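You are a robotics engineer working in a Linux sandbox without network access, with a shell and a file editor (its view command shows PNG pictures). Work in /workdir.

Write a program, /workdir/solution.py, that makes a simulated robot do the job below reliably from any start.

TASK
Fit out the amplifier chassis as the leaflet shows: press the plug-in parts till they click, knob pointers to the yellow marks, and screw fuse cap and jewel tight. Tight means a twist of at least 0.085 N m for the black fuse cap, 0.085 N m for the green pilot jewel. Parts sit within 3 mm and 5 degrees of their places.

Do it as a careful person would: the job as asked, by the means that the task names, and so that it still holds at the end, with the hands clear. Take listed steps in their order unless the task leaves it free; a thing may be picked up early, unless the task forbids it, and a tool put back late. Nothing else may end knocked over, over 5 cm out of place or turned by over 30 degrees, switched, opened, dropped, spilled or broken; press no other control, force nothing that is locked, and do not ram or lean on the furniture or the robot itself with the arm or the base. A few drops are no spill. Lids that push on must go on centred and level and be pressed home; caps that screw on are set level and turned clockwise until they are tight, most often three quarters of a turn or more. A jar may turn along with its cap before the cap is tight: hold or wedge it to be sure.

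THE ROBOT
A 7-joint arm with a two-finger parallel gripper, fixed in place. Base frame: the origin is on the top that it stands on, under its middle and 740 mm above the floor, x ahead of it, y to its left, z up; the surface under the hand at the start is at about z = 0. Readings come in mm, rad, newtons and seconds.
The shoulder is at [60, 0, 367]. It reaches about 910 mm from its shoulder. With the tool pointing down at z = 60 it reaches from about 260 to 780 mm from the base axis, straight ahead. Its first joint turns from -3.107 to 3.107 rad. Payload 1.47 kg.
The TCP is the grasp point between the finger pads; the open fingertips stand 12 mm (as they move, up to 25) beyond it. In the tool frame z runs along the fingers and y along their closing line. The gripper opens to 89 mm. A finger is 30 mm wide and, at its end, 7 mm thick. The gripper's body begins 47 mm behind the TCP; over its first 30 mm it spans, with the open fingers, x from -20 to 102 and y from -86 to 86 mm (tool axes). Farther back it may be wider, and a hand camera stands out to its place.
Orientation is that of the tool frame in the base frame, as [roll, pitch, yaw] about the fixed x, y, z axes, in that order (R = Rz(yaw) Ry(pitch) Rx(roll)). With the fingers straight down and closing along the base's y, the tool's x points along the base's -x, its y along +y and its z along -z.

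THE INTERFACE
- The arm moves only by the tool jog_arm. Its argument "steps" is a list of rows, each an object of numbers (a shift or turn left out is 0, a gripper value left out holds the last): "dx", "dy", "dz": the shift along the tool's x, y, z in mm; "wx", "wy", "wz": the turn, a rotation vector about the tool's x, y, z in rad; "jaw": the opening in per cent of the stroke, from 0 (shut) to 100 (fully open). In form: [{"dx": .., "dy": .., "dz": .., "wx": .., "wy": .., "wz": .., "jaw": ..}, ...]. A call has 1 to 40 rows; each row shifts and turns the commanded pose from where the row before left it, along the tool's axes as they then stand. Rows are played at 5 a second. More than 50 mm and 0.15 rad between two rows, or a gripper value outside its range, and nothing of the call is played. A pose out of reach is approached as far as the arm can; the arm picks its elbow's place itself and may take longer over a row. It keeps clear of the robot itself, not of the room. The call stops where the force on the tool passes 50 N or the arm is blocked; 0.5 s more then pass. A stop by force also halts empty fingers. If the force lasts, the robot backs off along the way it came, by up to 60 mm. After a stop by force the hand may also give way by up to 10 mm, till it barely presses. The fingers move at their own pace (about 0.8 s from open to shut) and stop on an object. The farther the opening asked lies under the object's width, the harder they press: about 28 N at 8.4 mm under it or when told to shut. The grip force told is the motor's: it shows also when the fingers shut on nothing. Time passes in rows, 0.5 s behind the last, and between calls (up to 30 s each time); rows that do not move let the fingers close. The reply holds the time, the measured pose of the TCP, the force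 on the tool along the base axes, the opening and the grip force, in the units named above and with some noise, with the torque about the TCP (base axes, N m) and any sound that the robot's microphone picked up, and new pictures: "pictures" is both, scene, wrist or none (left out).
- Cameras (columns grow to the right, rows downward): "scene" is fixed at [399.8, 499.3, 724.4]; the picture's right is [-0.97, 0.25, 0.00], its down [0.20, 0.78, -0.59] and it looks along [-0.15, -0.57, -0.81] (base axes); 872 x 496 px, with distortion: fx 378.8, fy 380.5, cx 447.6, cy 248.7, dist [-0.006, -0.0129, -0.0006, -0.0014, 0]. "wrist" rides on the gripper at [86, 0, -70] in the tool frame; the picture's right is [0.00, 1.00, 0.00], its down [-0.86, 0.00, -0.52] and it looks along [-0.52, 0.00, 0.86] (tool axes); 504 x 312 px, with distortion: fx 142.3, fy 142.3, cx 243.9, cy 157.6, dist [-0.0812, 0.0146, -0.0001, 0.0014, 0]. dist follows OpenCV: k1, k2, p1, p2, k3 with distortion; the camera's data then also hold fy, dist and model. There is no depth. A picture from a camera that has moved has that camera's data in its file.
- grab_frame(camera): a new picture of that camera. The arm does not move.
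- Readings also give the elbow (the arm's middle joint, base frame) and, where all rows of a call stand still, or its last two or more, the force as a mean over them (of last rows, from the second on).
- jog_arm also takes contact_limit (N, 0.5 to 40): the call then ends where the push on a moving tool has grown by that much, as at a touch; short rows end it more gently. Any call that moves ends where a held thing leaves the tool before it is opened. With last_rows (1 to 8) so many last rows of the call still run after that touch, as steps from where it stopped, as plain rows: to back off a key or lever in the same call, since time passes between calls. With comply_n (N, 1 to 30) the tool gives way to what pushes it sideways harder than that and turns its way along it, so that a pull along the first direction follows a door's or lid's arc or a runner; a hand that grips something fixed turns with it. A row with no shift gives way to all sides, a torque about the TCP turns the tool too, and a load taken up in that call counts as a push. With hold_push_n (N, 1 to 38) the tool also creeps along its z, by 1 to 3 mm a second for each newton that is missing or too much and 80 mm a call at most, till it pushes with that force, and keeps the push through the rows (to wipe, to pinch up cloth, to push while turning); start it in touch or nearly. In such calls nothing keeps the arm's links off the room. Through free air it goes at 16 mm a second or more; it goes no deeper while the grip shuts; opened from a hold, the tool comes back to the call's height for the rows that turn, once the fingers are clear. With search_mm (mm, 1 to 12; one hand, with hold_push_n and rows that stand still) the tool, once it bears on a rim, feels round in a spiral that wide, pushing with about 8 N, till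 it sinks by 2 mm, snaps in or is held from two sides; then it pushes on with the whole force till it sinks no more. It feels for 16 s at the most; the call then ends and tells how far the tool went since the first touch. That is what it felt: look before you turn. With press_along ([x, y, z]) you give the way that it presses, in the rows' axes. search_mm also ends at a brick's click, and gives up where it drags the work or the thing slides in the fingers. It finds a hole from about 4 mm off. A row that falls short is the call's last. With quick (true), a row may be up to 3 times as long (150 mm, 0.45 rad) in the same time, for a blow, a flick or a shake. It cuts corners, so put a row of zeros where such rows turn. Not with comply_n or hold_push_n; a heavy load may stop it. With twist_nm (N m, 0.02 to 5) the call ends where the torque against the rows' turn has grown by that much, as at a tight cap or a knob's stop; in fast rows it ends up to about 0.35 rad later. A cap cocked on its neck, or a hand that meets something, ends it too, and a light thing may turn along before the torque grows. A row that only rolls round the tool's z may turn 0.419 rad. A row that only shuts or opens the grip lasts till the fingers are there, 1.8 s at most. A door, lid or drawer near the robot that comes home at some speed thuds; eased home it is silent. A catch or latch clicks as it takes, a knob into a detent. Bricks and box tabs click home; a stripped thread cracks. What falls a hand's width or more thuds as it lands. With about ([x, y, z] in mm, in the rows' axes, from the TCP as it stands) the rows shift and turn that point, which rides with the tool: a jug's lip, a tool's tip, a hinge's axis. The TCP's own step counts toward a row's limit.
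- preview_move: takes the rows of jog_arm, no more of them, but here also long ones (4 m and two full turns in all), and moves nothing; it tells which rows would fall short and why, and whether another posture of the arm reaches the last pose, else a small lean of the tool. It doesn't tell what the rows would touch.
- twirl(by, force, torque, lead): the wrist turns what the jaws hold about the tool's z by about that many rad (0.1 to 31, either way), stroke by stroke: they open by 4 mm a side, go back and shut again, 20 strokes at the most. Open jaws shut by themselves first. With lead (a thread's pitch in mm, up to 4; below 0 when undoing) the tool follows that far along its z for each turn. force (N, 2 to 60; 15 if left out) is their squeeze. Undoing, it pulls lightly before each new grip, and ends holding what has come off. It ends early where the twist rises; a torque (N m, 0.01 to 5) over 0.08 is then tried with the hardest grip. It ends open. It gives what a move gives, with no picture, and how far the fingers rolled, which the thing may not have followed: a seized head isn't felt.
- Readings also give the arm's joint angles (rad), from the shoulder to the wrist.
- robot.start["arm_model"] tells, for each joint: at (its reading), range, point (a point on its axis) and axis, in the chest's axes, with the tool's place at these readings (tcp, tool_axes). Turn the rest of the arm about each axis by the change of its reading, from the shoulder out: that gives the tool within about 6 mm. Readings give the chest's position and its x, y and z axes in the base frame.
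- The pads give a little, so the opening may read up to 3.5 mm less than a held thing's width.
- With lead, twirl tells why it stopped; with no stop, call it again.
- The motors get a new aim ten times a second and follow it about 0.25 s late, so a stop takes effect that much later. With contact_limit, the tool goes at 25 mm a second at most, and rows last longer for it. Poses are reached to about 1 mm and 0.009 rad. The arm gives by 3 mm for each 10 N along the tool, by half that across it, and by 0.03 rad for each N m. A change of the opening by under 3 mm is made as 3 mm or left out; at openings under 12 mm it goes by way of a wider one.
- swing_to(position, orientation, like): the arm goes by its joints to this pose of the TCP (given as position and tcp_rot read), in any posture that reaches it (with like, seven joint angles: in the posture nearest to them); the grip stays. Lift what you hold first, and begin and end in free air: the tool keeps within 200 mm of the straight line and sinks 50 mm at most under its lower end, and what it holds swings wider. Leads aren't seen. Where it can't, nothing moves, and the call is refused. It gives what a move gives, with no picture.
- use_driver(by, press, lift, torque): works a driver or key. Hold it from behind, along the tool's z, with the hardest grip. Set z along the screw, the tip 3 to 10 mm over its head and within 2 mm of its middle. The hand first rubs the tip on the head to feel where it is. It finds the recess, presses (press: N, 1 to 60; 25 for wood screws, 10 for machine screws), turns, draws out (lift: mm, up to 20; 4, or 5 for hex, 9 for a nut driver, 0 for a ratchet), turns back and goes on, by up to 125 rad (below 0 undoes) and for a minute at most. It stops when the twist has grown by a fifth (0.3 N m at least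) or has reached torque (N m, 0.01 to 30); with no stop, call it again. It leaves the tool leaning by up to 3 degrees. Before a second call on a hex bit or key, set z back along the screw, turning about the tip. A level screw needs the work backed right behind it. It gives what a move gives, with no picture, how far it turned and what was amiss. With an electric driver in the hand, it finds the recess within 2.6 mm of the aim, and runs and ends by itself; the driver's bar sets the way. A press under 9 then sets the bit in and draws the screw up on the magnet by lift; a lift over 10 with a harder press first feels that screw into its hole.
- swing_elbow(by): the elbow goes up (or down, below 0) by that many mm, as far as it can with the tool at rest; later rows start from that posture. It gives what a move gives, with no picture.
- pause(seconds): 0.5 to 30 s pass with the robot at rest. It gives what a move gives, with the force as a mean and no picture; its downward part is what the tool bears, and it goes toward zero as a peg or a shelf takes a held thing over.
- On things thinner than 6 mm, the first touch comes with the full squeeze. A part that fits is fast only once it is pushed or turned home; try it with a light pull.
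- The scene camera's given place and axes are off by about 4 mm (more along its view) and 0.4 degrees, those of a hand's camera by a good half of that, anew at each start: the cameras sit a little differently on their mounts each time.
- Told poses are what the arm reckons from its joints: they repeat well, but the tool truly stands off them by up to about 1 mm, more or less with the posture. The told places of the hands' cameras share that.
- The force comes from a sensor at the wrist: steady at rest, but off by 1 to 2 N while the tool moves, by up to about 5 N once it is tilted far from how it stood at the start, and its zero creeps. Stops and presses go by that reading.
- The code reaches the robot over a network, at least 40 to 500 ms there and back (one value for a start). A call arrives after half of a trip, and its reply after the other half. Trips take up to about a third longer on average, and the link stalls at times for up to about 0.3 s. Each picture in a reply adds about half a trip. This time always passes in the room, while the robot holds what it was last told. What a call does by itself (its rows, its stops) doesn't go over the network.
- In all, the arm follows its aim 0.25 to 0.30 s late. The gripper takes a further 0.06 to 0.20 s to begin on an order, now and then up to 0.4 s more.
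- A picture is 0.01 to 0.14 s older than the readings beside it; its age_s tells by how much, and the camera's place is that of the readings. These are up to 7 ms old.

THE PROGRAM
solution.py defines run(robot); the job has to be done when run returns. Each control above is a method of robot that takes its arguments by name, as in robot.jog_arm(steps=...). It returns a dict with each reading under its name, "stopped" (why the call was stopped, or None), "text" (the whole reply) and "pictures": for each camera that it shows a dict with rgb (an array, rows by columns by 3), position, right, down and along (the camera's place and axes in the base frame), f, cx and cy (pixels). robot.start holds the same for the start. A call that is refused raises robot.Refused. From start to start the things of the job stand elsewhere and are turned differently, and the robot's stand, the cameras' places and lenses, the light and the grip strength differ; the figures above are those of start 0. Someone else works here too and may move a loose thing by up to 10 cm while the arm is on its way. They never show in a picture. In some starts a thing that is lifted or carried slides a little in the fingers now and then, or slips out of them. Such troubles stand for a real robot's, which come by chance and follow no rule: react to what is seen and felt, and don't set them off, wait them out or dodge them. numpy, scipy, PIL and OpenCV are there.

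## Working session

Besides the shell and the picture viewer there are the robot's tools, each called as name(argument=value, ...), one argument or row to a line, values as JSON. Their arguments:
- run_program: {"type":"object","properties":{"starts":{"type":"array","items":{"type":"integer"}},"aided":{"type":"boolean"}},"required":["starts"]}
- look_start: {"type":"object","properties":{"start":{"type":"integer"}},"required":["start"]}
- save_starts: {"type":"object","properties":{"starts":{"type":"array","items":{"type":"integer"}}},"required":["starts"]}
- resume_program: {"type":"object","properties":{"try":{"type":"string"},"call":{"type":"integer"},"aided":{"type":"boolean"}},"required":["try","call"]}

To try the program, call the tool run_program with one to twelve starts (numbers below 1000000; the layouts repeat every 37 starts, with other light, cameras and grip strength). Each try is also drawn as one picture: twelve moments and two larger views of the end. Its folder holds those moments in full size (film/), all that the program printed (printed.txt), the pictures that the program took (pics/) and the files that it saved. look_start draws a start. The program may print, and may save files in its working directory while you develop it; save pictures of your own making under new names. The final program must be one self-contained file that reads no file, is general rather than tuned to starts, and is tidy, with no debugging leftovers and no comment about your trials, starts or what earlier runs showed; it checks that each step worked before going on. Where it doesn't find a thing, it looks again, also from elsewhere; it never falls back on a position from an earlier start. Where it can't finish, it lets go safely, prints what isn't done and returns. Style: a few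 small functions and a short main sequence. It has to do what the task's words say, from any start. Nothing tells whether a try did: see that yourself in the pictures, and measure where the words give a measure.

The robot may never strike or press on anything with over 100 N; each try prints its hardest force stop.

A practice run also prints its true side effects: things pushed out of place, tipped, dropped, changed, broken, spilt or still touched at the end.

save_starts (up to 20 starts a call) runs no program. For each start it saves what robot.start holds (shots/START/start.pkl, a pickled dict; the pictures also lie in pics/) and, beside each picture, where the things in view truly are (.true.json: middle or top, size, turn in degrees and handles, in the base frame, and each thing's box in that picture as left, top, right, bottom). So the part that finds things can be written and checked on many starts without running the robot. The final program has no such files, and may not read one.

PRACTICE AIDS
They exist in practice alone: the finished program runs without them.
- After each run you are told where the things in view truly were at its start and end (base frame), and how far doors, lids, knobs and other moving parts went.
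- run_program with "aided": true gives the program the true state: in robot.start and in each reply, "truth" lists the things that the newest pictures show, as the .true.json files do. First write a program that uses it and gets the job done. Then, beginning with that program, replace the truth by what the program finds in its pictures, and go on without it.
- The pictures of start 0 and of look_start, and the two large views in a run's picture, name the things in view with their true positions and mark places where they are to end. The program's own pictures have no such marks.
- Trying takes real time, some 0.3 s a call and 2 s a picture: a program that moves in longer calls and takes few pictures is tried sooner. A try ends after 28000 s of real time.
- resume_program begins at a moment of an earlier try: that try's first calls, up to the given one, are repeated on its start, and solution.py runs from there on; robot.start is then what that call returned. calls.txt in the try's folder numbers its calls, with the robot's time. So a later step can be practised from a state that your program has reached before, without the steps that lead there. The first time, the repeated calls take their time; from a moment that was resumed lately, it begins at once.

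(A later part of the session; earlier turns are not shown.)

```bash
cd /workdir; ls; wc -l src/*.py; cat mk.sh; cat src/a_geom.py
```

```text
__pycache__
base0.py
cam0.py
dev.py
exp1.py
exp10.py
exp2.py
exp3.py
exp4.py
exp5.py
exp6.py
exp7.py
exp8.py
exp9.py
explib.py
kin0.py
kin1.py
label.py
learn.py
lib0.py
m1.py
m2.py
m3.py
m4.py
m5.py
m6.py
mk.sh
old
pics
runs
shots
solution.py
spy.py
src
start0
t1.py
t2.py
t3.py
tools_dump.py
tools_sheet.py
v
  148 src/a_geom.py
  191 src/b_arm.py
   71 src/c_view.py
   92 src/d_chassis.py
  105 src/e_parts.py
   97 src/f_bench.py
   38 src/g_plan.py
  161 src/g_sight.py
  903 total
#!/bin/bash
cd /workdir; cat src/a_geom.py src/b_arm.py src/c_view.py src/d_chassis.py src/e_parts.py src/g_plan.py explib.py $1 spy.py > solution.py; python3 -m py_compile solution.py
import functools

import cv2
import numpy as np
from scipy.optimize import least_squares
from scipy.spatial.transform import Rotation

# ---------------------------------------------------------------- geometry

UP, SKEW = np.array([0.0, 0.0, 1.0]), np.array([0.61, 0.53, 0.59])


def vec(*values):
    return np.array(values, float)


def norm(v):
    return np.sqrt(dot(v, v))


def dot(a, b):
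    return np.einsum("...i,...i->...", a, b)


def unit(v):
    return v / np.maximum(norm(v), 1e-9)[..., None]


def wrap(angle):
    return (angle + np.pi) % (2 * np.pi) - np.pi


def heading(angle):
    """The level unit vector at this angle from the base's x."""
    return np.stack([np.cos(angle), np.sin(angle), np.zeros(np.shape(angle))], -1)


def turn(axis, angle):
    """Rotation matrices about x, y or z (axis 0, 1 or 2)."""
    j, k = (axis + 1) % 3, (axis + 2) % 3
    R = np.zeros(np.shape(angle) + (3, 3))
    R[..., axis, axis] = 1
    R[..., j, j] = R[..., k, k] = np.cos(angle)
    R[..., k, j], R[..., j, k] = np.sin(angle), -np.sin(angle)
    return R


def frame(z, x):
    """Rotation matrices with this z axis and an x axis as near as can be to x."""
    z = unit(z)
    x = unit(x - z * dot(x, z)[..., None])
    return np.stack(np.broadcast_arrays(x, np.cross(z, x), z), -1)


def rotvec(R):
    return Rotation.from_matrix(R).as_rotvec()


def rotation(v):
    return Rotation.from_rotvec(v).as_matrix()


def angle_between(a, b):
    return np.arctan2(norm(np.cross(a, b)), dot(a, b))


def grid(*axes):
    """All combinations of the values, one column for each axis."""
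    return np.stack(np.meshgrid(*axes, indexing="ij"), -1).reshape(-1, len(axes)).astype(float)


def climb(score, starts, spread, rounds=10, tries=24):
    """Moves each row of starts to where score is highest nearby. Gives the rows and their scores."""
    x, rng = starts, np.random.default_rng(0)
    for shrink in np.geomspace(1, 0.08, rounds):
        steps = shrink * spread * rng.normal(size=(len(x), tries // 2, x.shape[1]))
        trials = x[:, None] + np.concatenate([steps, -steps, 0 * steps[:, :1]], 1)
        scores = score(trials)
        best = np.take_along_axis(trials, np.argsort(-scores)[:, :4, None], 1)
        x = vec(0.5, 0.25, 0.15, 0.1) @ best
    return x, score(x[:, None])[:, 0]


class Place:
    """A level frame on the table."""

    def __init__(self, x, y, yaw):
        self.pose, self.R = vec(x, y, yaw), turn(2, yaw)

    def at(self, *local):
        return self.put(vec(*local))

    def put(self, points):
        return vec(*self.pose[:2], 0) + points @ self.R.T

    def take(self, points):
        return (points - vec(*self.pose[:2], 0)) @ self.R

    def box(self, centre, half):
        return Box(self.at(*centre), half, self.R)


class Box:
    def __init__(self, centre, half, R=np.eye(3)):
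        self.centre, self.half, self.R = np.asarray(centre, float), np.asarray(half, float), R

    def distance(self, points):
        d = np.abs((points - self.centre) @ self.R) - self.half
        return norm(np.maximum(d, 0)) + np.minimum(d.max(-1), 0)

    def hull(self):
        return self.centre + (grid(*[np.linspace(-1, 1, 9)] * 3) * self.half) @ self.R.T


class Cylinder:
    def __init__(self, foot, axis, length, radius):
        self.centre, self.axis = foot + axis * length / 2, axis
        self.half = vec(radius, length / 2)

    def distance(self, points):
        offset = points - self.centre
        along = offset @ self.axis
        a = np.sqrt(np.maximum(dot(offset, offset) - along ** 2, 0)) - self.half[0]
        b = np.abs(along) - self.half[1]
        return np.hypot(np.maximum(a, 0), np.maximum(b, 0)) + np.minimum(np.maximum(a, b), 0)

    def hull(self):
        rim = self.half[0] * heading(np.arange(16) * np.pi / 8) @ frame(self.axis, SKEW).T
        return self.centre + np.concatenate([rim - self.half[1] * self.axis, rim + self.half[1] * self.axis])


def clearance(balls, solids, far=40.0):
    """Least gap between sets of balls (..., n, [x, y, z, radius]) and the solids."""
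    points, radii = balls[..., :3], balls[..., 3]
    gap = np.full(radii.shape, far)
    flat = points.reshape(-1, 3)
    low, high, reach = flat.min(0), flat.max(0), radii.max() + far
    for solid in solids:
        if norm(np.clip(solid.centre, low, high) - solid.centre) < norm(solid.half) + reach:
            gap = np.minimum(gap, solid.distance(points) - radii)
    return gap.min(-1)


def carried(balls, p, R):
    """Balls given in a frame, placed at the poses (p, R) of that frame."""
    points = p[..., None, :] + balls[:, :3] @ np.swapaxes(R, -1, -2)
    return np.concatenate([points, np.broadcast_to(balls[:, 3:], points.shape[:-1] + (1,))], -1)
```

```bash
cd /workdir; cat src/b_arm.py; cat src/c_view.py
```

```text
# ---------------------------------------------------------------- the robot's shape and motion

SHOULDER = vec(60, 0, 367)
UPPER_ARM, FOREARM, WRIST = vec(52.5, 0, 293), vec(-77.5, 0, 342.5), vec(-76, 0, 247)
STAND = [Box((5, 40, 85), (135, 170, 15)), Cylinder(vec(0, 0, 0), UP, 70, 110),
         Cylinder(vec(60, 0, 100), UP, 12, 64), Cylinder(vec(60, 0, 100), UP, 190, 48)]
TABLE = Box((0, 0, -50), (2000, 2000, 50))
POLE = Cylinder(vec(-100, 170, 100), UP, 900, 35)
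FULL_OPENING = 88.9
PAD_WIDTH, PAD_LENGTH = 30.0, 37.0


def fingertip(opening):
    """How far the fingertips stand beyond the TCP."""
    return np.sqrt(55.0 ** 2 - (opening / 2 - 9) ** 2) - 30


def hand_balls(opening):
    """The gripper and its camera as balls in the tool frame."""
    y, z = opening / 2, fingertip(opening)
    finger = [grid(np.linspace(-12.5, 12.5, 5), [y + 3.5], z - 3.5 - vec(0, 6, 13, 21, 29, 37), [3.5]),
              grid([-4, 4], [y + 9.5], [z - 12], [4.5]), grid([-3, 3], [y + 12], [z - 21], [6]),
              grid([0], [y + 13], [z - 31], [9]), grid([-8, 8], [y + 11], [z - 47], [8]),
              grid([0], [y + 19], [z - 44], [9]), grid([0], [y + 26], [z - 59], [9]),
              grid([0], [0.75 * y + 46], [-40 - 0.72 * y], [11])]
    body = [grid([-10, 5, 19], np.linspace(-41, 41, 5), [-61], [13]),
            grid([-7, 13], [-31, 0, 31], [-84, -110], [23]), grid([0], [-12, 12], [-135, -160], [40]),
            grid([-46], [-12, 12], [-97, -113], [16]), grid([93], [0], [-85], [20]),
            grid([66], [0], [-104], [12]), grid([0], [0], [-200, -240], [48])]
    finger = np.concatenate(finger)
    return np.concatenate([finger, finger * (1, -1, 1, 1)] + body)


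def forward(q):
    """The tool's pose, and the arm's links as balls, at joint angles q."""
    R3 = turn(2, q[..., 0]) @ turn(1, q[..., 1]) @ turn(2, q[..., 2])
    R4 = R3 @ turn(1, q[..., 3])
    R6 = R4 @ turn(2, q[..., 4]) @ turn(1, q[..., 5])
    elbow = SHOULDER + R3 @ UPPER_ARM
    wrist = elbow + R4 @ FOREARM
    links = [carried(grid([0], [0], [-100], [62]), elbow, R3), carried(grid([0], [-45, 45], [0], [58]), elbow, R3),
             carried(grid([0], [0], [-260, -180, -100], [52]), wrist, R4),
             carried(grid([0], [-40, 40], [0], [50]), wrist, R6)]
    return wrist + R6 @ WRIST, R6 @ turn(2, q[..., 6] + np.pi), np.concatenate(links, -2)


def postures(p, R, limits, q7=np.linspace(-2.95, 2.95, 60)):
    """All joint angles that give this tool pose, over a range of angles of the last joint."""
    R6 = R @ turn(2, -q7 - np.pi)
    span = p - R6 @ WRIST - SHOULDER
    d, l1, l2 = norm(span), norm(UPPER_ARM), norm(FOREARM)
    sx, sz = dot(span, R6[..., 0]), dot(span, R6[..., 2])
    with np.errstate(invalid="ignore"):
        q4 = np.arccos((d * d - l1 * l1 - l2 * l2) / (2 * l1 * l2))
        q4 += np.arctan2(UPPER_ARM[0], UPPER_ARM[2]) - np.arctan2(FOREARM[0], FOREARM[2])
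        span4 = FOREARM + turn(1, -q4) @ UPPER_ARM
        spread = np.arccos(span4[:, 2] / np.hypot(sx, sz))
    found = []
    for side in (1, -1):
        q6 = wrap(-np.arctan2(sx, sz) - side * spread)
        R5 = R6 @ turn(1, -q6)
        q5 = wrap(np.arctan2(0, span4[:, 0]) - np.arctan2(dot(span, R5[..., 1]), dot(span, R5[..., 0])))
        R3 = R5 @ turn(2, -q5) @ turn(1, -q4)
        q1, q3 = np.arctan2(R3[:, 1, 2], R3[:, 0, 2]), np.arctan2(R3[:, 2, 1], -R3[:, 2, 0])
        q2 = np.arccos(np.clip(R3[:, 2, 2], -1, 1))
        found += [np.stack([q1, q2, q3, q4, q5, q6, q7], 1),
                  np.stack([wrap(q1 + np.pi), -q2, wrap(q3 + np.pi), q4, q5, q6, q7], 1)]
    q = np.concatenate(found)
    return q[((q > limits[0] + 0.06) & (q < limits[1] - 0.06)).all(1)]


def jacobian(q):
    """How the tool's place (in units of 300 mm) and turn follow from the joints."""
    p, R, _ = forward(np.concatenate([q[..., None, :], q[..., None, :] + 1e-4 * np.eye(7)], -2))
    W = R[..., 1:, :, :] @ np.swapaxes(R[..., :1, :, :], -1, -2)
    spin = np.stack([W[..., 2, 1], W[..., 0, 2], W[..., 1, 0]], -1)
    return np.swapaxes(np.concatenate([(p[..., 1:, :] - p[..., :1, :]) / 300, spin], -1), -1, -2) / 1e-4


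class Trouble(Exception):
    """A step did not go as planned."""


class Arm:
    def __init__(self, robot):
        self.robot = robot
        self.limits = np.array(robot.start["arm_model"]["range"]).T
        self.load = np.zeros((0, 4))
        self.note(robot.start)

    def note(self, reply):
        self.reply, self.q = reply, vec(*reply["joint angles"])
        self.p, self.R = vec(*reply["position"]), Rotation.from_euler("xyz", reply["tcp_rot"]).as_matrix()
        self.opening, self.force = reply["opening"], vec(*reply["contact_force"])
        return reply

    def jog(self, rows, **options):
        return self.note(self.robot.jog_arm(steps=rows, **options))

    def line(self, p, R=None, step=30.0, rest=0, **options):
        """Moves the tool straight to a pose, by step mm a row, and rests there for some rows."""
        R = self.R if R is None else R
        spin = rotvec(self.R.T @ R)
        n = int(np.clip(np.ceil(max(norm(p - self.p) / step, norm(spin) / 0.12)), 1, 40 - rest))
        shifts = [(p - self.p) / n @ self.R @ rotation(spin * i / n) for i in range(n)]
        rows = [dict(zip(("dx", "dy", "dz", "wx", "wy", "wz"), map(float, [*s, *spin / n]))) for s in shifts]
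        return self.jog(rows + [{}] * rest, **options)

    def jaws(self, opening):
        return self.jog([{"jaw": float(np.clip(100 * opening / FULL_OPENING, 0, 100))}])

    def body_clearance(self, q, solids, opening):
        """Gaps of the hand with its load, and of the links, to the solids and to the robot itself."""
        p, R, links = forward(q)
        hand = carried(np.concatenate([hand_balls(opening)[::2], hand_balls(opening)[-40:], self.load]), p, R)
        bulge = SHOULDER + (turn(2, q[..., :1]) @ vec(0, 30, -95))
        to_shoulder = (np.minimum(norm(hand[..., :3] - SHOULDER) - 85, norm(hand[..., :3] - bulge) - 106)
                       - hand[..., 3]).min(-1)
        to_forearm = (norm(hand[..., -40:, None, :3] - links[..., None, :5, :3])
                      - hand[..., -40:, None, 3] - links[..., None, :5, 3]).min((-1, -2))
        own = np.minimum(np.minimum(to_shoulder, to_forearm), clearance(hand, STAND + [POLE]))
        return clearance(hand, solids + [TABLE]), np.minimum(clearance(links, solids + STAND + [POLE, TABLE]), own + 15)

    def posture_for(self, poses, solids, opening):
        """Joint angles at the first pose from which the arm can run through the others, and their cost."""
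        path = [postures(*poses[0], self.limits)]
        if not len(path[0]):
            return None, np.inf
        cost = 0.12 * np.abs(path[0] - self.q).sum(1)
        for p, R in poses[1:]:
            nearby = postures(p, R, self.limits)
            if not len(nearby):
                return None, np.inf
            jump = norm(path[-1][:, None] - nearby)
            path.append(nearby[jump.argmin(1)])
            cost += jump.min(1) ** 2 + 10 * (jump.min(1) > 1.0)
        path = np.array(path)
        margin = np.minimum(path - self.limits[0], self.limits[1] - path).min((0, 2))
        weakest = np.linalg.svd(jacobian(path), compute_uv=False)[..., -1].min(0)
        gap = self.body_clearance(path, solids, opening)[1].min(0)
        elbow = forward(path)[2][..., 1:3, 2].mean((0, 2))
        cost += 4 * np.maximum(0.4 - margin, 0) + 20 * np.maximum(0.15 - weakest, 0) + (660 - elbow) / 200
        cost += (40 - gap) / 30 + 10 * (gap < 15)
        return (path[0, cost.argmin()], cost.min()) if cost.min() < 10 else (None, np.inf)

    def route(self, goal, solids):
        """Joint waypoints to the goal along which nothing is touched, or None."""
        ends = self.body_clearance(np.array([self.q, goal]), solids, self.opening)
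        t = np.linspace(0, 1, 13)[:, None]

        def free(a, b):
            q = a[..., None, :] + t * (b - a)[..., None, :]
            hand, links = self.body_clearance(q, solids, self.opening)
            away = np.minimum(norm(q - self.q), norm(q - goal))
            need = np.minimum(25, min(ends[0].min(), 10) - 1 + 40 * away)
            p, R, _ = forward(q)
            upturn = R[..., 2, 2].max(-1) - R[..., [0, -1], 2, 2].max(-1)
            stray = norm(p - p[..., :1, :] - t * (p[..., -1:, :] - p[..., :1, :])).max(-1)
            sink = np.minimum(p[..., 0, 2], p[..., -1, 2]) - p[..., 2].min(-1)
            return ((hand > need) & (links > min(ends[1].min() - 1, 25))).all(-1) & (stray < 170) & (sink < 40) & (upturn < 0.25) & (R[..., 2, 2].max(-1) < -0.1)

        if free(self.q, goal):
            return [goal]
        rng = np.random.default_rng(0)
        for spread in np.repeat([0.12, 0.25, 0.45, 0.7], 2):
            for share in (vec(0.5), vec(0.2, 0.8), vec(0.05, 0.5, 0.95)):
                bend = spread * (rng.normal(size=(40, 1, 7)) + 0.4 * rng.normal(size=(40, len(share), 7)))
                vias = np.clip(self.q + share[:, None] * (goal - self.q) + bend, *(self.limits + [[0.1], [-0.1]]))
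                ways = np.concatenate([np.tile(self.q, (40, 1, 1)), vias, np.tile(goal, (40, 1, 1))], 1)
                for i in range(len(share) + 1):
                    ways = ways[free(ways[:, i], ways[:, i + 1])] if len(ways) else ways
                if len(ways):
                    return list(min(ways, key=lambda way: norm(np.diff(way, axis=0)).sum())[1:])
        return None

    def swing(self, goal, solids):
        """Goes by the joints to the posture goal."""
        way = self.route(goal, solids)
        if way is None:
            raise Trouble("no free way for the arm")
        for q in way:
            p, R, _ = forward(q)
            try:
                self.note(self.robot.swing_to(position=p.tolist(), like=q.tolist(),
                                              orientation=Rotation.from_matrix(R).as_euler("xyz").tolist()))
            except self.robot.Refused as refusal:
                raise Trouble(f"the arm refused: {refusal}") from None
            if self.reply["stopped"]:
                raise Trouble(f"the arm stopped: {self.reply['stopped']}")


# ---------------------------------------------------------------- pictures


class View:
    """A picture with its camera. mount corrects the camera's given place and axes."""

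    def __init__(self, picture, mount=np.zeros(6)):
        self.rgb = picture["rgb"].astype(np.uint8)
        self.told_p = vec(*picture["position"])
        self.told_R = Rotation.from_matrix(vec(picture["right"], picture["down"], picture["along"]).T).as_matrix()
        self.f, self.middle = vec(picture["f"], picture.get("fy", picture["f"])), vec(picture["cx"], picture["cy"])
        self.dist, self.size = vec(*picture["dist"]), vec(*self.rgb.shape[1::-1])
        self.clear = np.ones(self.rgb.shape[:2], np.uint8)
        self.remount(mount)

    def remount(self, mount):
        self.mount, self.p, self.R = mount, self.told_p + self.told_R @ mount[:3], self.told_R @ rotation(mount[3:])

    def project(self, points):
        """Columns and rows of points; points outside the field of view land outside the picture."""
        local = (points - self.p.astype(points.dtype)) @ self.R.astype(points.dtype)
        depth = np.maximum(local[..., 2], 1e-3)
        x, y = local[..., 0] / depth, local[..., 1] / depth
        k1, k2, p1, p2, k3, fx, fy, cx, cy = np.r_[self.dist, self.f, self.middle].tolist()
        r2 = np.minimum(x * x + y * y, 1.3 * float(norm(self.size / 2 / self.f)) ** 2)
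        gain = 1 + r2 * (k1 + r2 * (k2 + r2 * k3)) + 2 * (p1 * np.clip(y, -3, 3) + p2 * np.clip(x, -3, 3))
        return np.stack([(x * gain + p2 * r2) * fx + cx, (y * gain + p1 * r2) * fy + cy], -1)

    def pick(self, image, points):
        """Values of an image of this picture's size where the points show, zero outside it."""
        return sample(image, self.project(points))

    def outline(self, points, grow=0):
        """A mask of the pixels that the hull of the points covers, grown by some pixels."""
        mask = np.zeros_like(self.clear)
        ahead = points[unit(points - self.p) @ self.R[:, 2] > 0.15]
        if len(ahead) > 2:
            corners = cv2.convexHull(np.round(self.project(ahead)).astype(np.int32))
            cv2.fillConvexPoly(mask, corners, 1)
            if grow:
                cv2.polylines(mask, [corners], True, 1, 2 * grow)
        return mask > 0

    def hide(self, balls):
        """Marks what these balls cover as not to be trusted."""
        for ball in balls[(balls[:, :3] - self.p) @ self.R[:, 2] > balls[:, 3]]:
            sight = frame(ball[:3] - self.p, self.R[:, 0])
            self.clear[self.outline(ball[:3] + (ball[3] + 2) * heading(np.arange(12) * np.pi / 6) @ sight.T)] = 0


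def sample(image, pixels):
    flat = np.clip(pixels, -9, 9999).astype(np.float32).reshape(-1, 2)
    rows = np.concatenate([flat, np.zeros((1024 - len(flat) % 1024, 2), np.float32)]).reshape(-1, 1024, 2)
    values = cv2.remap(image, rows, None, cv2.INTER_LINEAR)
    return values.reshape((-1,) + image.shape[2:])[:len(flat)].reshape(pixels.shape[:-1] + image.shape[2:])


def sheet(xs, ys, z):
    """A level sheet of points, x growing to the right and y downward."""
    return np.stack(np.broadcast_arrays(xs, ys[:, None], z), -1)


def overhead(views, image_of, points):
    """What the views show at the points, the nearest view counting most."""
    total, weights = 0, 1e-12
    for view in views:
        pixels = view.project(points.astype(np.float32))
        weight = (sample(view.clear, pixels) * (200 / norm(points - view.p)) ** 10)[..., None]
        total, weights = total + weight * sample(image_of(view), pixels), weights + weight
    return (total / weights).astype(np.float32)
```

```bash
cd /workdir; cat src/d_chassis.py; cat src/e_parts.py
```

```text
# ---------------------------------------------------------------- the chassis

DECK = 52.0
PREAMPS = [(-155, -2), (-100, -2), (-45, -2)]
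OUTPUTS, RECTIFIER = [(-68, 65), (-3, 65)], (64, 65)
CLAMPS, LINK = [(22, -4), (87, -4)], (152, -10)
SHAFTS, PILOT, FUSE = [(-155, -70), (-100, -70), (-45, -70), (10, -70)], (85, -70), (152, -70)


def ring(inner, outer):
    return lambda x, y: np.abs(np.hypot(x, y) - (inner + outer) / 2) < (outer - inner) / 2, outer + 3, outer + 3


def word(width):
    return lambda x, y: (np.abs(x) < width / 2) & (np.abs(y) < 2.25), width / 2 + 3, 5.25


ARROW = lambda x, y: (y < 3) & (np.abs(x) < (y + 6) / 2), 7.5, 7.5
MARKS = ([(vec(x, y, DECK + 7.3), ring(6.5, 13)) for x, y in PREAMPS]
         + [(vec(x, y, DECK + 12.6), ring(10, 17.5)) for x, y in OUTPUTS]
         + [(vec(x, y, DECK + 14), ring(15.7, 18.5)) for x, y in CLAMPS]
         + [(vec(x, y + 22.05, DECK), ARROW) for x, y in SHAFTS]
         + [(vec(x - 0.55, y - below, DECK), word(width)) for (x, y), below, width in zip(
             PREAMPS + OUTPUTS + [RECTIFIER, LINK] + SHAFTS + [PILOT, FUSE],
             [22.9] * 3 + [24.95] * 3 + [21.3] + [21.05] * 6, (27, 27, 27, 26, 26, 31, 14, 17, 19, 28, 29, 18, 17))])


def rough_chassis(views):
    """The chassis' place from pictures taken high above it."""
    def traits(rgb):
        total = rgb.sum(-1) + 30
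        return np.dstack([np.clip((rgb[..., 2] - rgb[..., 0]) / total + 0.12, -0.1, 0.1) * 5,
                          np.log(total) / 2]).astype(np.float32)

    drawing = np.full((64, 112, 3), (170, 110, 60), np.float32)
    x, y = np.meshgrid(4.0 * np.arange(112) - 222, 4.0 * np.arange(64) - 126)
    drawing[(np.abs(x) < 190) & (np.abs(y) < 100)] = (70, 80, 75)
    drawing[(np.abs(x) < 186) & (np.abs(y + 70) < 30) | (np.abs(np.abs(x) - 152) < 30) & (np.abs(y - 66) < 32)] = 45
    for centre, (inside, _, _) in MARKS[:5]:
        drawing[inside(x - centre[0], y - centre[1])] = (220, 205, 180)
    steps, best = np.arange(-520, 520, 4.0), (-1, None)
    for yaw in np.radians(np.arange(0, 180, 2.5)):
        axes = Place(*np.mean([view.p[:2] for view in views], 0), yaw)
        seen = traits(overhead(views, lambda view: view.rgb, axes.put(sheet(steps, steps, DECK + 4))))
        for flip in (0, 1):
            match = cv2.matchTemplate(seen, traits(np.rot90(drawing, 2 * flip)), cv2.TM_CCOEFF_NORMED)
            row, column = np.unravel_index(match.argmax(), match.shape)
            if match.max() > best[0]:
                best = match.max(), Place(*axes.at(steps[column] + 222, steps[row] + 126, 0)[:2], yaw + flip * np.pi)
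    return best[1]


def sight_mark(view, place, mark, reach):
    """The pixel at which a mark shows within reach mm of where it is expected, or None."""
    (centre, (inside, half_x, half_y)), n = mark, int(2 * reach)
    xs, ys = (np.arange(-int(2 * half) - n, int(2 * half) + n + 1) / 2 for half in (half_x, half_y))
    pixels = view.project(place.put(centre + sheet(xs, ys, 0)))
    blur = 0.8 / min(norm(pixels[0, 1] - pixels[0, 0]), norm(pixels[1, 0] - pixels[0, 0]))
    if blur > 3.6 or sample(view.clear, pixels[n:-n, n:-n]).min() < 1:
        return None
    pattern = cv2.GaussianBlur(inside(*np.meshgrid(xs, ys)).astype(np.float32), (0, 0), blur)[n:-n, n:-n]
    match = cv2.matchTemplate(sample(view.rgb[..., 0].astype(np.float32), pixels), pattern, cv2.TM_CCOEFF_NORMED)
    row, column = np.unravel_index(match.argmax(), match.shape)
    if not (0 < row < 2 * n and 0 < column < 2 * n and match.max() > 0.78):
        return None
    peak = [i - n + (a - c) / (a - 2 * b + c) / 2
            for i, (a, b, c) in ((column, match[row, column - 1:column + 2]), (row, match[row - 1:row + 2, column]))]
    return view.project(place.put(centre + vec(*peak, 0) / 2))


def fit_chassis(views, place, reaches=(4, 2.5), calibrate=False):
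    """The chassis' place from its marks, with the camera's mount if asked, and the number of marks that agree."""
    guess, mount, start = place.pose, views[0].mount, place.pose
    for reach in reaches:
        sights = [[(mark[0], pixel) for mark in MARKS
                   if (pixel := sight_mark(view, Place(*guess), mark, reach)) is not None] for view in views]
        if sum(map(len, sights)) < 3:
            return place, 0

        def misses(x):
            for view in views:
                view.remount(x[3:] if calibrate else mount)
            miss = [view.project(Place(*x[:3]).put(np.array([s[0] for s in seen]))) - [s[1] for s in seen]
                    for view, seen in zip(views, sights) if seen]
            return np.r_[(x[:3] - start) * (0.01, 0.01, 3), x[3:] * vec(0.1, 0.1, 0.1, 50, 50, 50)[:len(x) - 3],
                         np.concatenate(miss).ravel()]

        fit = least_squares(misses, np.r_[guess, views[0].mount] if calibrate else guess, loss="cauchy", f_scale=0.5,
                            x_scale="jac")
        guess, miss = fit.x[:3], misses(fit.x)[len(fit.x):].reshape(-1, 2)
    return Place(*guess), int((norm(miss) < 0.8).sum())

# ---------------------------------------------------------------- the parts


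class Kind:
    """A round part. profile runs from the middle of its foot to the middle of its top, as (height, radius, finish).
    grip is the stretch that may be held, tilt that of its axis when it lies, sunk its depth in a block's hole."""

    def __init__(self, name, profile, grip, width, tilt=90, sunk=0):
        self.name, self.grip, self.width, self.tilt, self.sunk = name, grip, width, np.radians(tilt), sunk
        self.corners = vec((0, 0), *(corner[:2] for corner in profile))
        self.finishes = np.array([list(FINISHES).index(corner[2]) for corner in profile])
        self.length, self.radius = self.corners.max(0)
        self.spans = [(a[0], b[0], max(a[1], b[1])) for a, b in zip(self.corners, self.corners[1:]) if b[0] > a[0]]
        heights = np.r_[self.corners[1:-1, 0], np.linspace(0.01, self.length - 0.01, 2 + int(self.length / 14))]
        radii = np.r_[self.corners[1:-1, 1], np.interp(heights[len(profile) - 1:], *self.corners.T)]
        self.skin = (heading(np.arange(12) * np.pi / 6)[:, None] * radii[:, None]
                     + np.outer(heights - self.length / 2, UP)).reshape(-1, 3)

    @functools.cache
    def surface(self, count):
        """Points spread over the part as it shows from +x, measured from its middle, with their finishes and their
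        normals, which are as long as the area that they stand for. Its edges are there as strips with the finish EDGE."""
        steps, t = np.diff(self.corners, axis=0), (np.arange(40) + 0.5) / 40
        line, slope = self.corners[:-1, None] + t[:, None] * steps[:, None], unit(steps)
        facing = np.where(np.abs(slope[:, 1]) < 0.3, 0.5, 1)
        area = np.cumsum(2 * np.pi * line[..., 1] * (facing * norm(steps))[:, None] / 40)
        piece, i = np.divmod(np.searchsorted(area, (np.arange(count) + 0.5) / count * area[-1]), 40)
        angle, cell = wrap(2.39996 * np.arange(count)) * facing[piece], area[-1] / count
        rows = [(*line[k, j], a, a, *slope[k] * cell, self.finishes[k]) for k, j, a in zip(piece, i, angle)]
        pitch = 1.3 * np.sqrt(cell)
        for height in np.arange(pitch / 2, self.length, pitch):
            radius = np.interp(height, *self.corners.T)
            rows += [(height, radius, side * np.pi / 2, 0, EDGE_WIDTH * pitch, 0, EDGE) for side in (1, -1)]
        for k, (height, radius) in enumerate(self.corners[1:-1]):
            bend = slope[k, 1] * slope[k + 1, 0] - slope[k, 0] * slope[k + 1, 1]
            if bend > 0.75 or bend > -0.1 and self.finishes[k] != self.finishes[k + 1]:
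                n = int(2 * np.pi * radius / pitch / 1.3) + 3
                normal = (slope[k] + slope[k + 1]) / (1 + max(slope[k] @ slope[k + 1], 0))
                rows += [(height, radius, a, a, *normal * EDGE_WIDTH * 2 * np.pi * radius / n, EDGE)
                         for a in np.arange(n) * 2 * np.pi / n]
        height, radius, angle, toward, outward, downward, finish = np.array(rows).T
        points = heading(angle) * radius[:, None] + np.outer(height - self.length / 2, UP)
        return np.float32(points), np.float32(heading(toward) * outward[:, None] - np.outer(downward, UP)), finish


# Each finish is a mixture of (share, paleness, hue, brightness, and the spreads of the three), next to the table's wood.
FINISHES = {
    "glass": [(0.5, 0.07, -0.06, -0.41, 0.07, 0.026, 0.28), (0.5, 0.25, -0.02, -0.35, 0.1, 0.024, 0.24)],
    "getter": [(0.6, 0.1, -0.05, -0.45, 0.1, 0.036, 0.24), (0.4, 0.35, -0.02, -0.1, 0.09, 0.02, 0.33)],
    "pins": [(1, 0.22, 0.01, -0.2, 0.11, 0.03, 0.27)],
    "black": [(0.4, 0.04, -0.04, -0.95, 0.11, 0.047, 0.3), (0.6, 0.35, 0.01, -0.68, 0.07, 0.023, 0.2)],
    "hole": [(1, 0.25, -0.01, -0.85, 0.17, 0.045, 0.5)],
    "metal": [(1, 0.39, -0.01, 0.41, 0.11, 0.02, 0.23)],
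    "cream": [(0.6, 0.18, -0.06, 0.08, 0.07, 0.02, 0.25), (0.4, 0.33, -0.08, 0.58, 0.05, 0.02, 0.1)],
    "brown": [(1, -0.09, 0.17, -0.52, 0.15, 0.06, 0.21)],
    "red": [(1, -0.3, 0.5, -0.55, 0.17, 0.18, 0.28)],
    "blue": [(1, 0.75, 0.05, -0.51, 0.22, 0.05, 0.32)],
    "green": [(1, 0.32, -0.94, 0.05, 0.13, 0.3, 0.22)],
}
EDGE, EDGE_WIDTH = len(FINISHES), 4.0
WOOD = [(0.4, 0.02, 0, 0.03, 0.05, 0.018, 0.08), (0.3, 0.07, -0.08, 0.34, 0.04, 0.018, 0.08),
        (0.16, -0.06, -0.02, -0.46, 0.08, 0.038, 0.25), (0.12, -0.03, -0.07, 0.05, 0.04, 0.018, 0.13),
        (0.02, 0.2, 0.02, 0.22, 0.07, 0.018, 0.13)]
PAINT = [(0.5, 0.44, -0.03, -0.61, 0.08, 0.032, 0.32), (0.5, 0.6, -0.1, -0.21, 0.04, 0.02, 0.18)]

OUTPUT_VALVE = Kind("output valve", [(0, 9.5, "pins"), (12, 9.5, "pins"), (12, 16, "black"), (36, 16, "black"),
                                     (78, 15.3, "glass"), (88, 11, "getter"), (93, 0, "getter")], (14, 82), 31, sunk=12)
RECTIFIER_VALVE = Kind("rectifier valve", [(0, 9.5, "pins"), (12, 9.5, "pins"), (12, 16, "brown"), (36, 16, "brown"),
                                           (45, 14.5, "glass"), (66, 18.7, "glass"), (86, 14, "glass"),
                                           (95, 10, "getter"), (99, 0, "getter")], (55, 80), 37, tilt=86, sunk=12)
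CAPACITOR = Kind("capacitor", [(0, 15, "black"), (62, 15, "blue"), (62, 12, "blue"), (62, 0, "metal")], (2, 62), 30)
PREAMP_VALVE = Kind("preamp valve", [(0, 6, "pins"), (7, 6, "pins"), (8, 10.5, "glass"), (46, 10.5, "glass"),
                                     (53, 7, "getter"), (59, 0, "getter")], (8, 50), 21, sunk=7)
CAN = Kind("screening can", [(0, 13, "hole"), (0, 14.4, "metal"), (64, 14.4, "metal"), (64, 6.3, "metal"),
                             (64, 0, "hole")], (2, 64), 29)
LINK_PLUG = Kind("link plug", [(0, 6, "pins"), (7, 6, "pins"), (7, 12, "red"), (25, 12, "red"), (25, 0, "red")],
                 (7, 25), 24, sunk=7)
CARTRIDGE = Kind("fuse", [(0, 3.2, "metal"), (6, 3.2, "metal"), (26, 3, "cream"), (32, 3.2, "metal"), (32, 0, "metal")],
                 (0, 32), 6.5, sunk=13)
FUSE_CAP = Kind("fuse cap", [(0, 7.5, "hole"), (0, 10.3, "black"), (28, 10.3, "black"), (28, 0, "black")], (0, 28), 20.5)
BULB = Kind("pilot bulb", [(0, 4.5, "metal"), (12, 4.5, "metal"), (17, 5.4, "cream"), (22, 4, "cream"), (24, 0, "cream")],
            (12, 23), 11, sunk=12)
JEWEL = Kind("jewel", [(0, 10, "hole"), (0, 12.4, "metal"), (17, 12.4, "metal"), (22, 11, "green"), (27, 7, "green"),
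                       (29, 0, "green")], (0, 20), 25)
KNOB = Kind("knob", [(0, 3.5, "hole"), (0, 14, "cream"), (3, 14, "cream"), (3, 11.3, "cream"), (19, 10.5, "cream"),
                     (19, 0, "cream")], (4, 19), 21.7, tilt=99)


class Part:
    def __init__(self, kind, middle, axis=UP):
        self.kind, self.middle, self.axis = kind, middle, axis

    def at(self, height):
        return self.middle + np.multiply.outer(height - self.kind.length / 2, self.axis)

    def solids(self):
        return [Cylinder(self.at(low), self.axis, high - low, radius) for low, high, radius in self.kind.spans]

    def hull(self):
        return self.middle + self.kind.skin @ frame(self.axis, SKEW).T

    def balls(self):
        heights = np.linspace(0, self.kind.length, 5)
        return np.c_[self.at(heights), np.full(5, self.kind.radius)]
```

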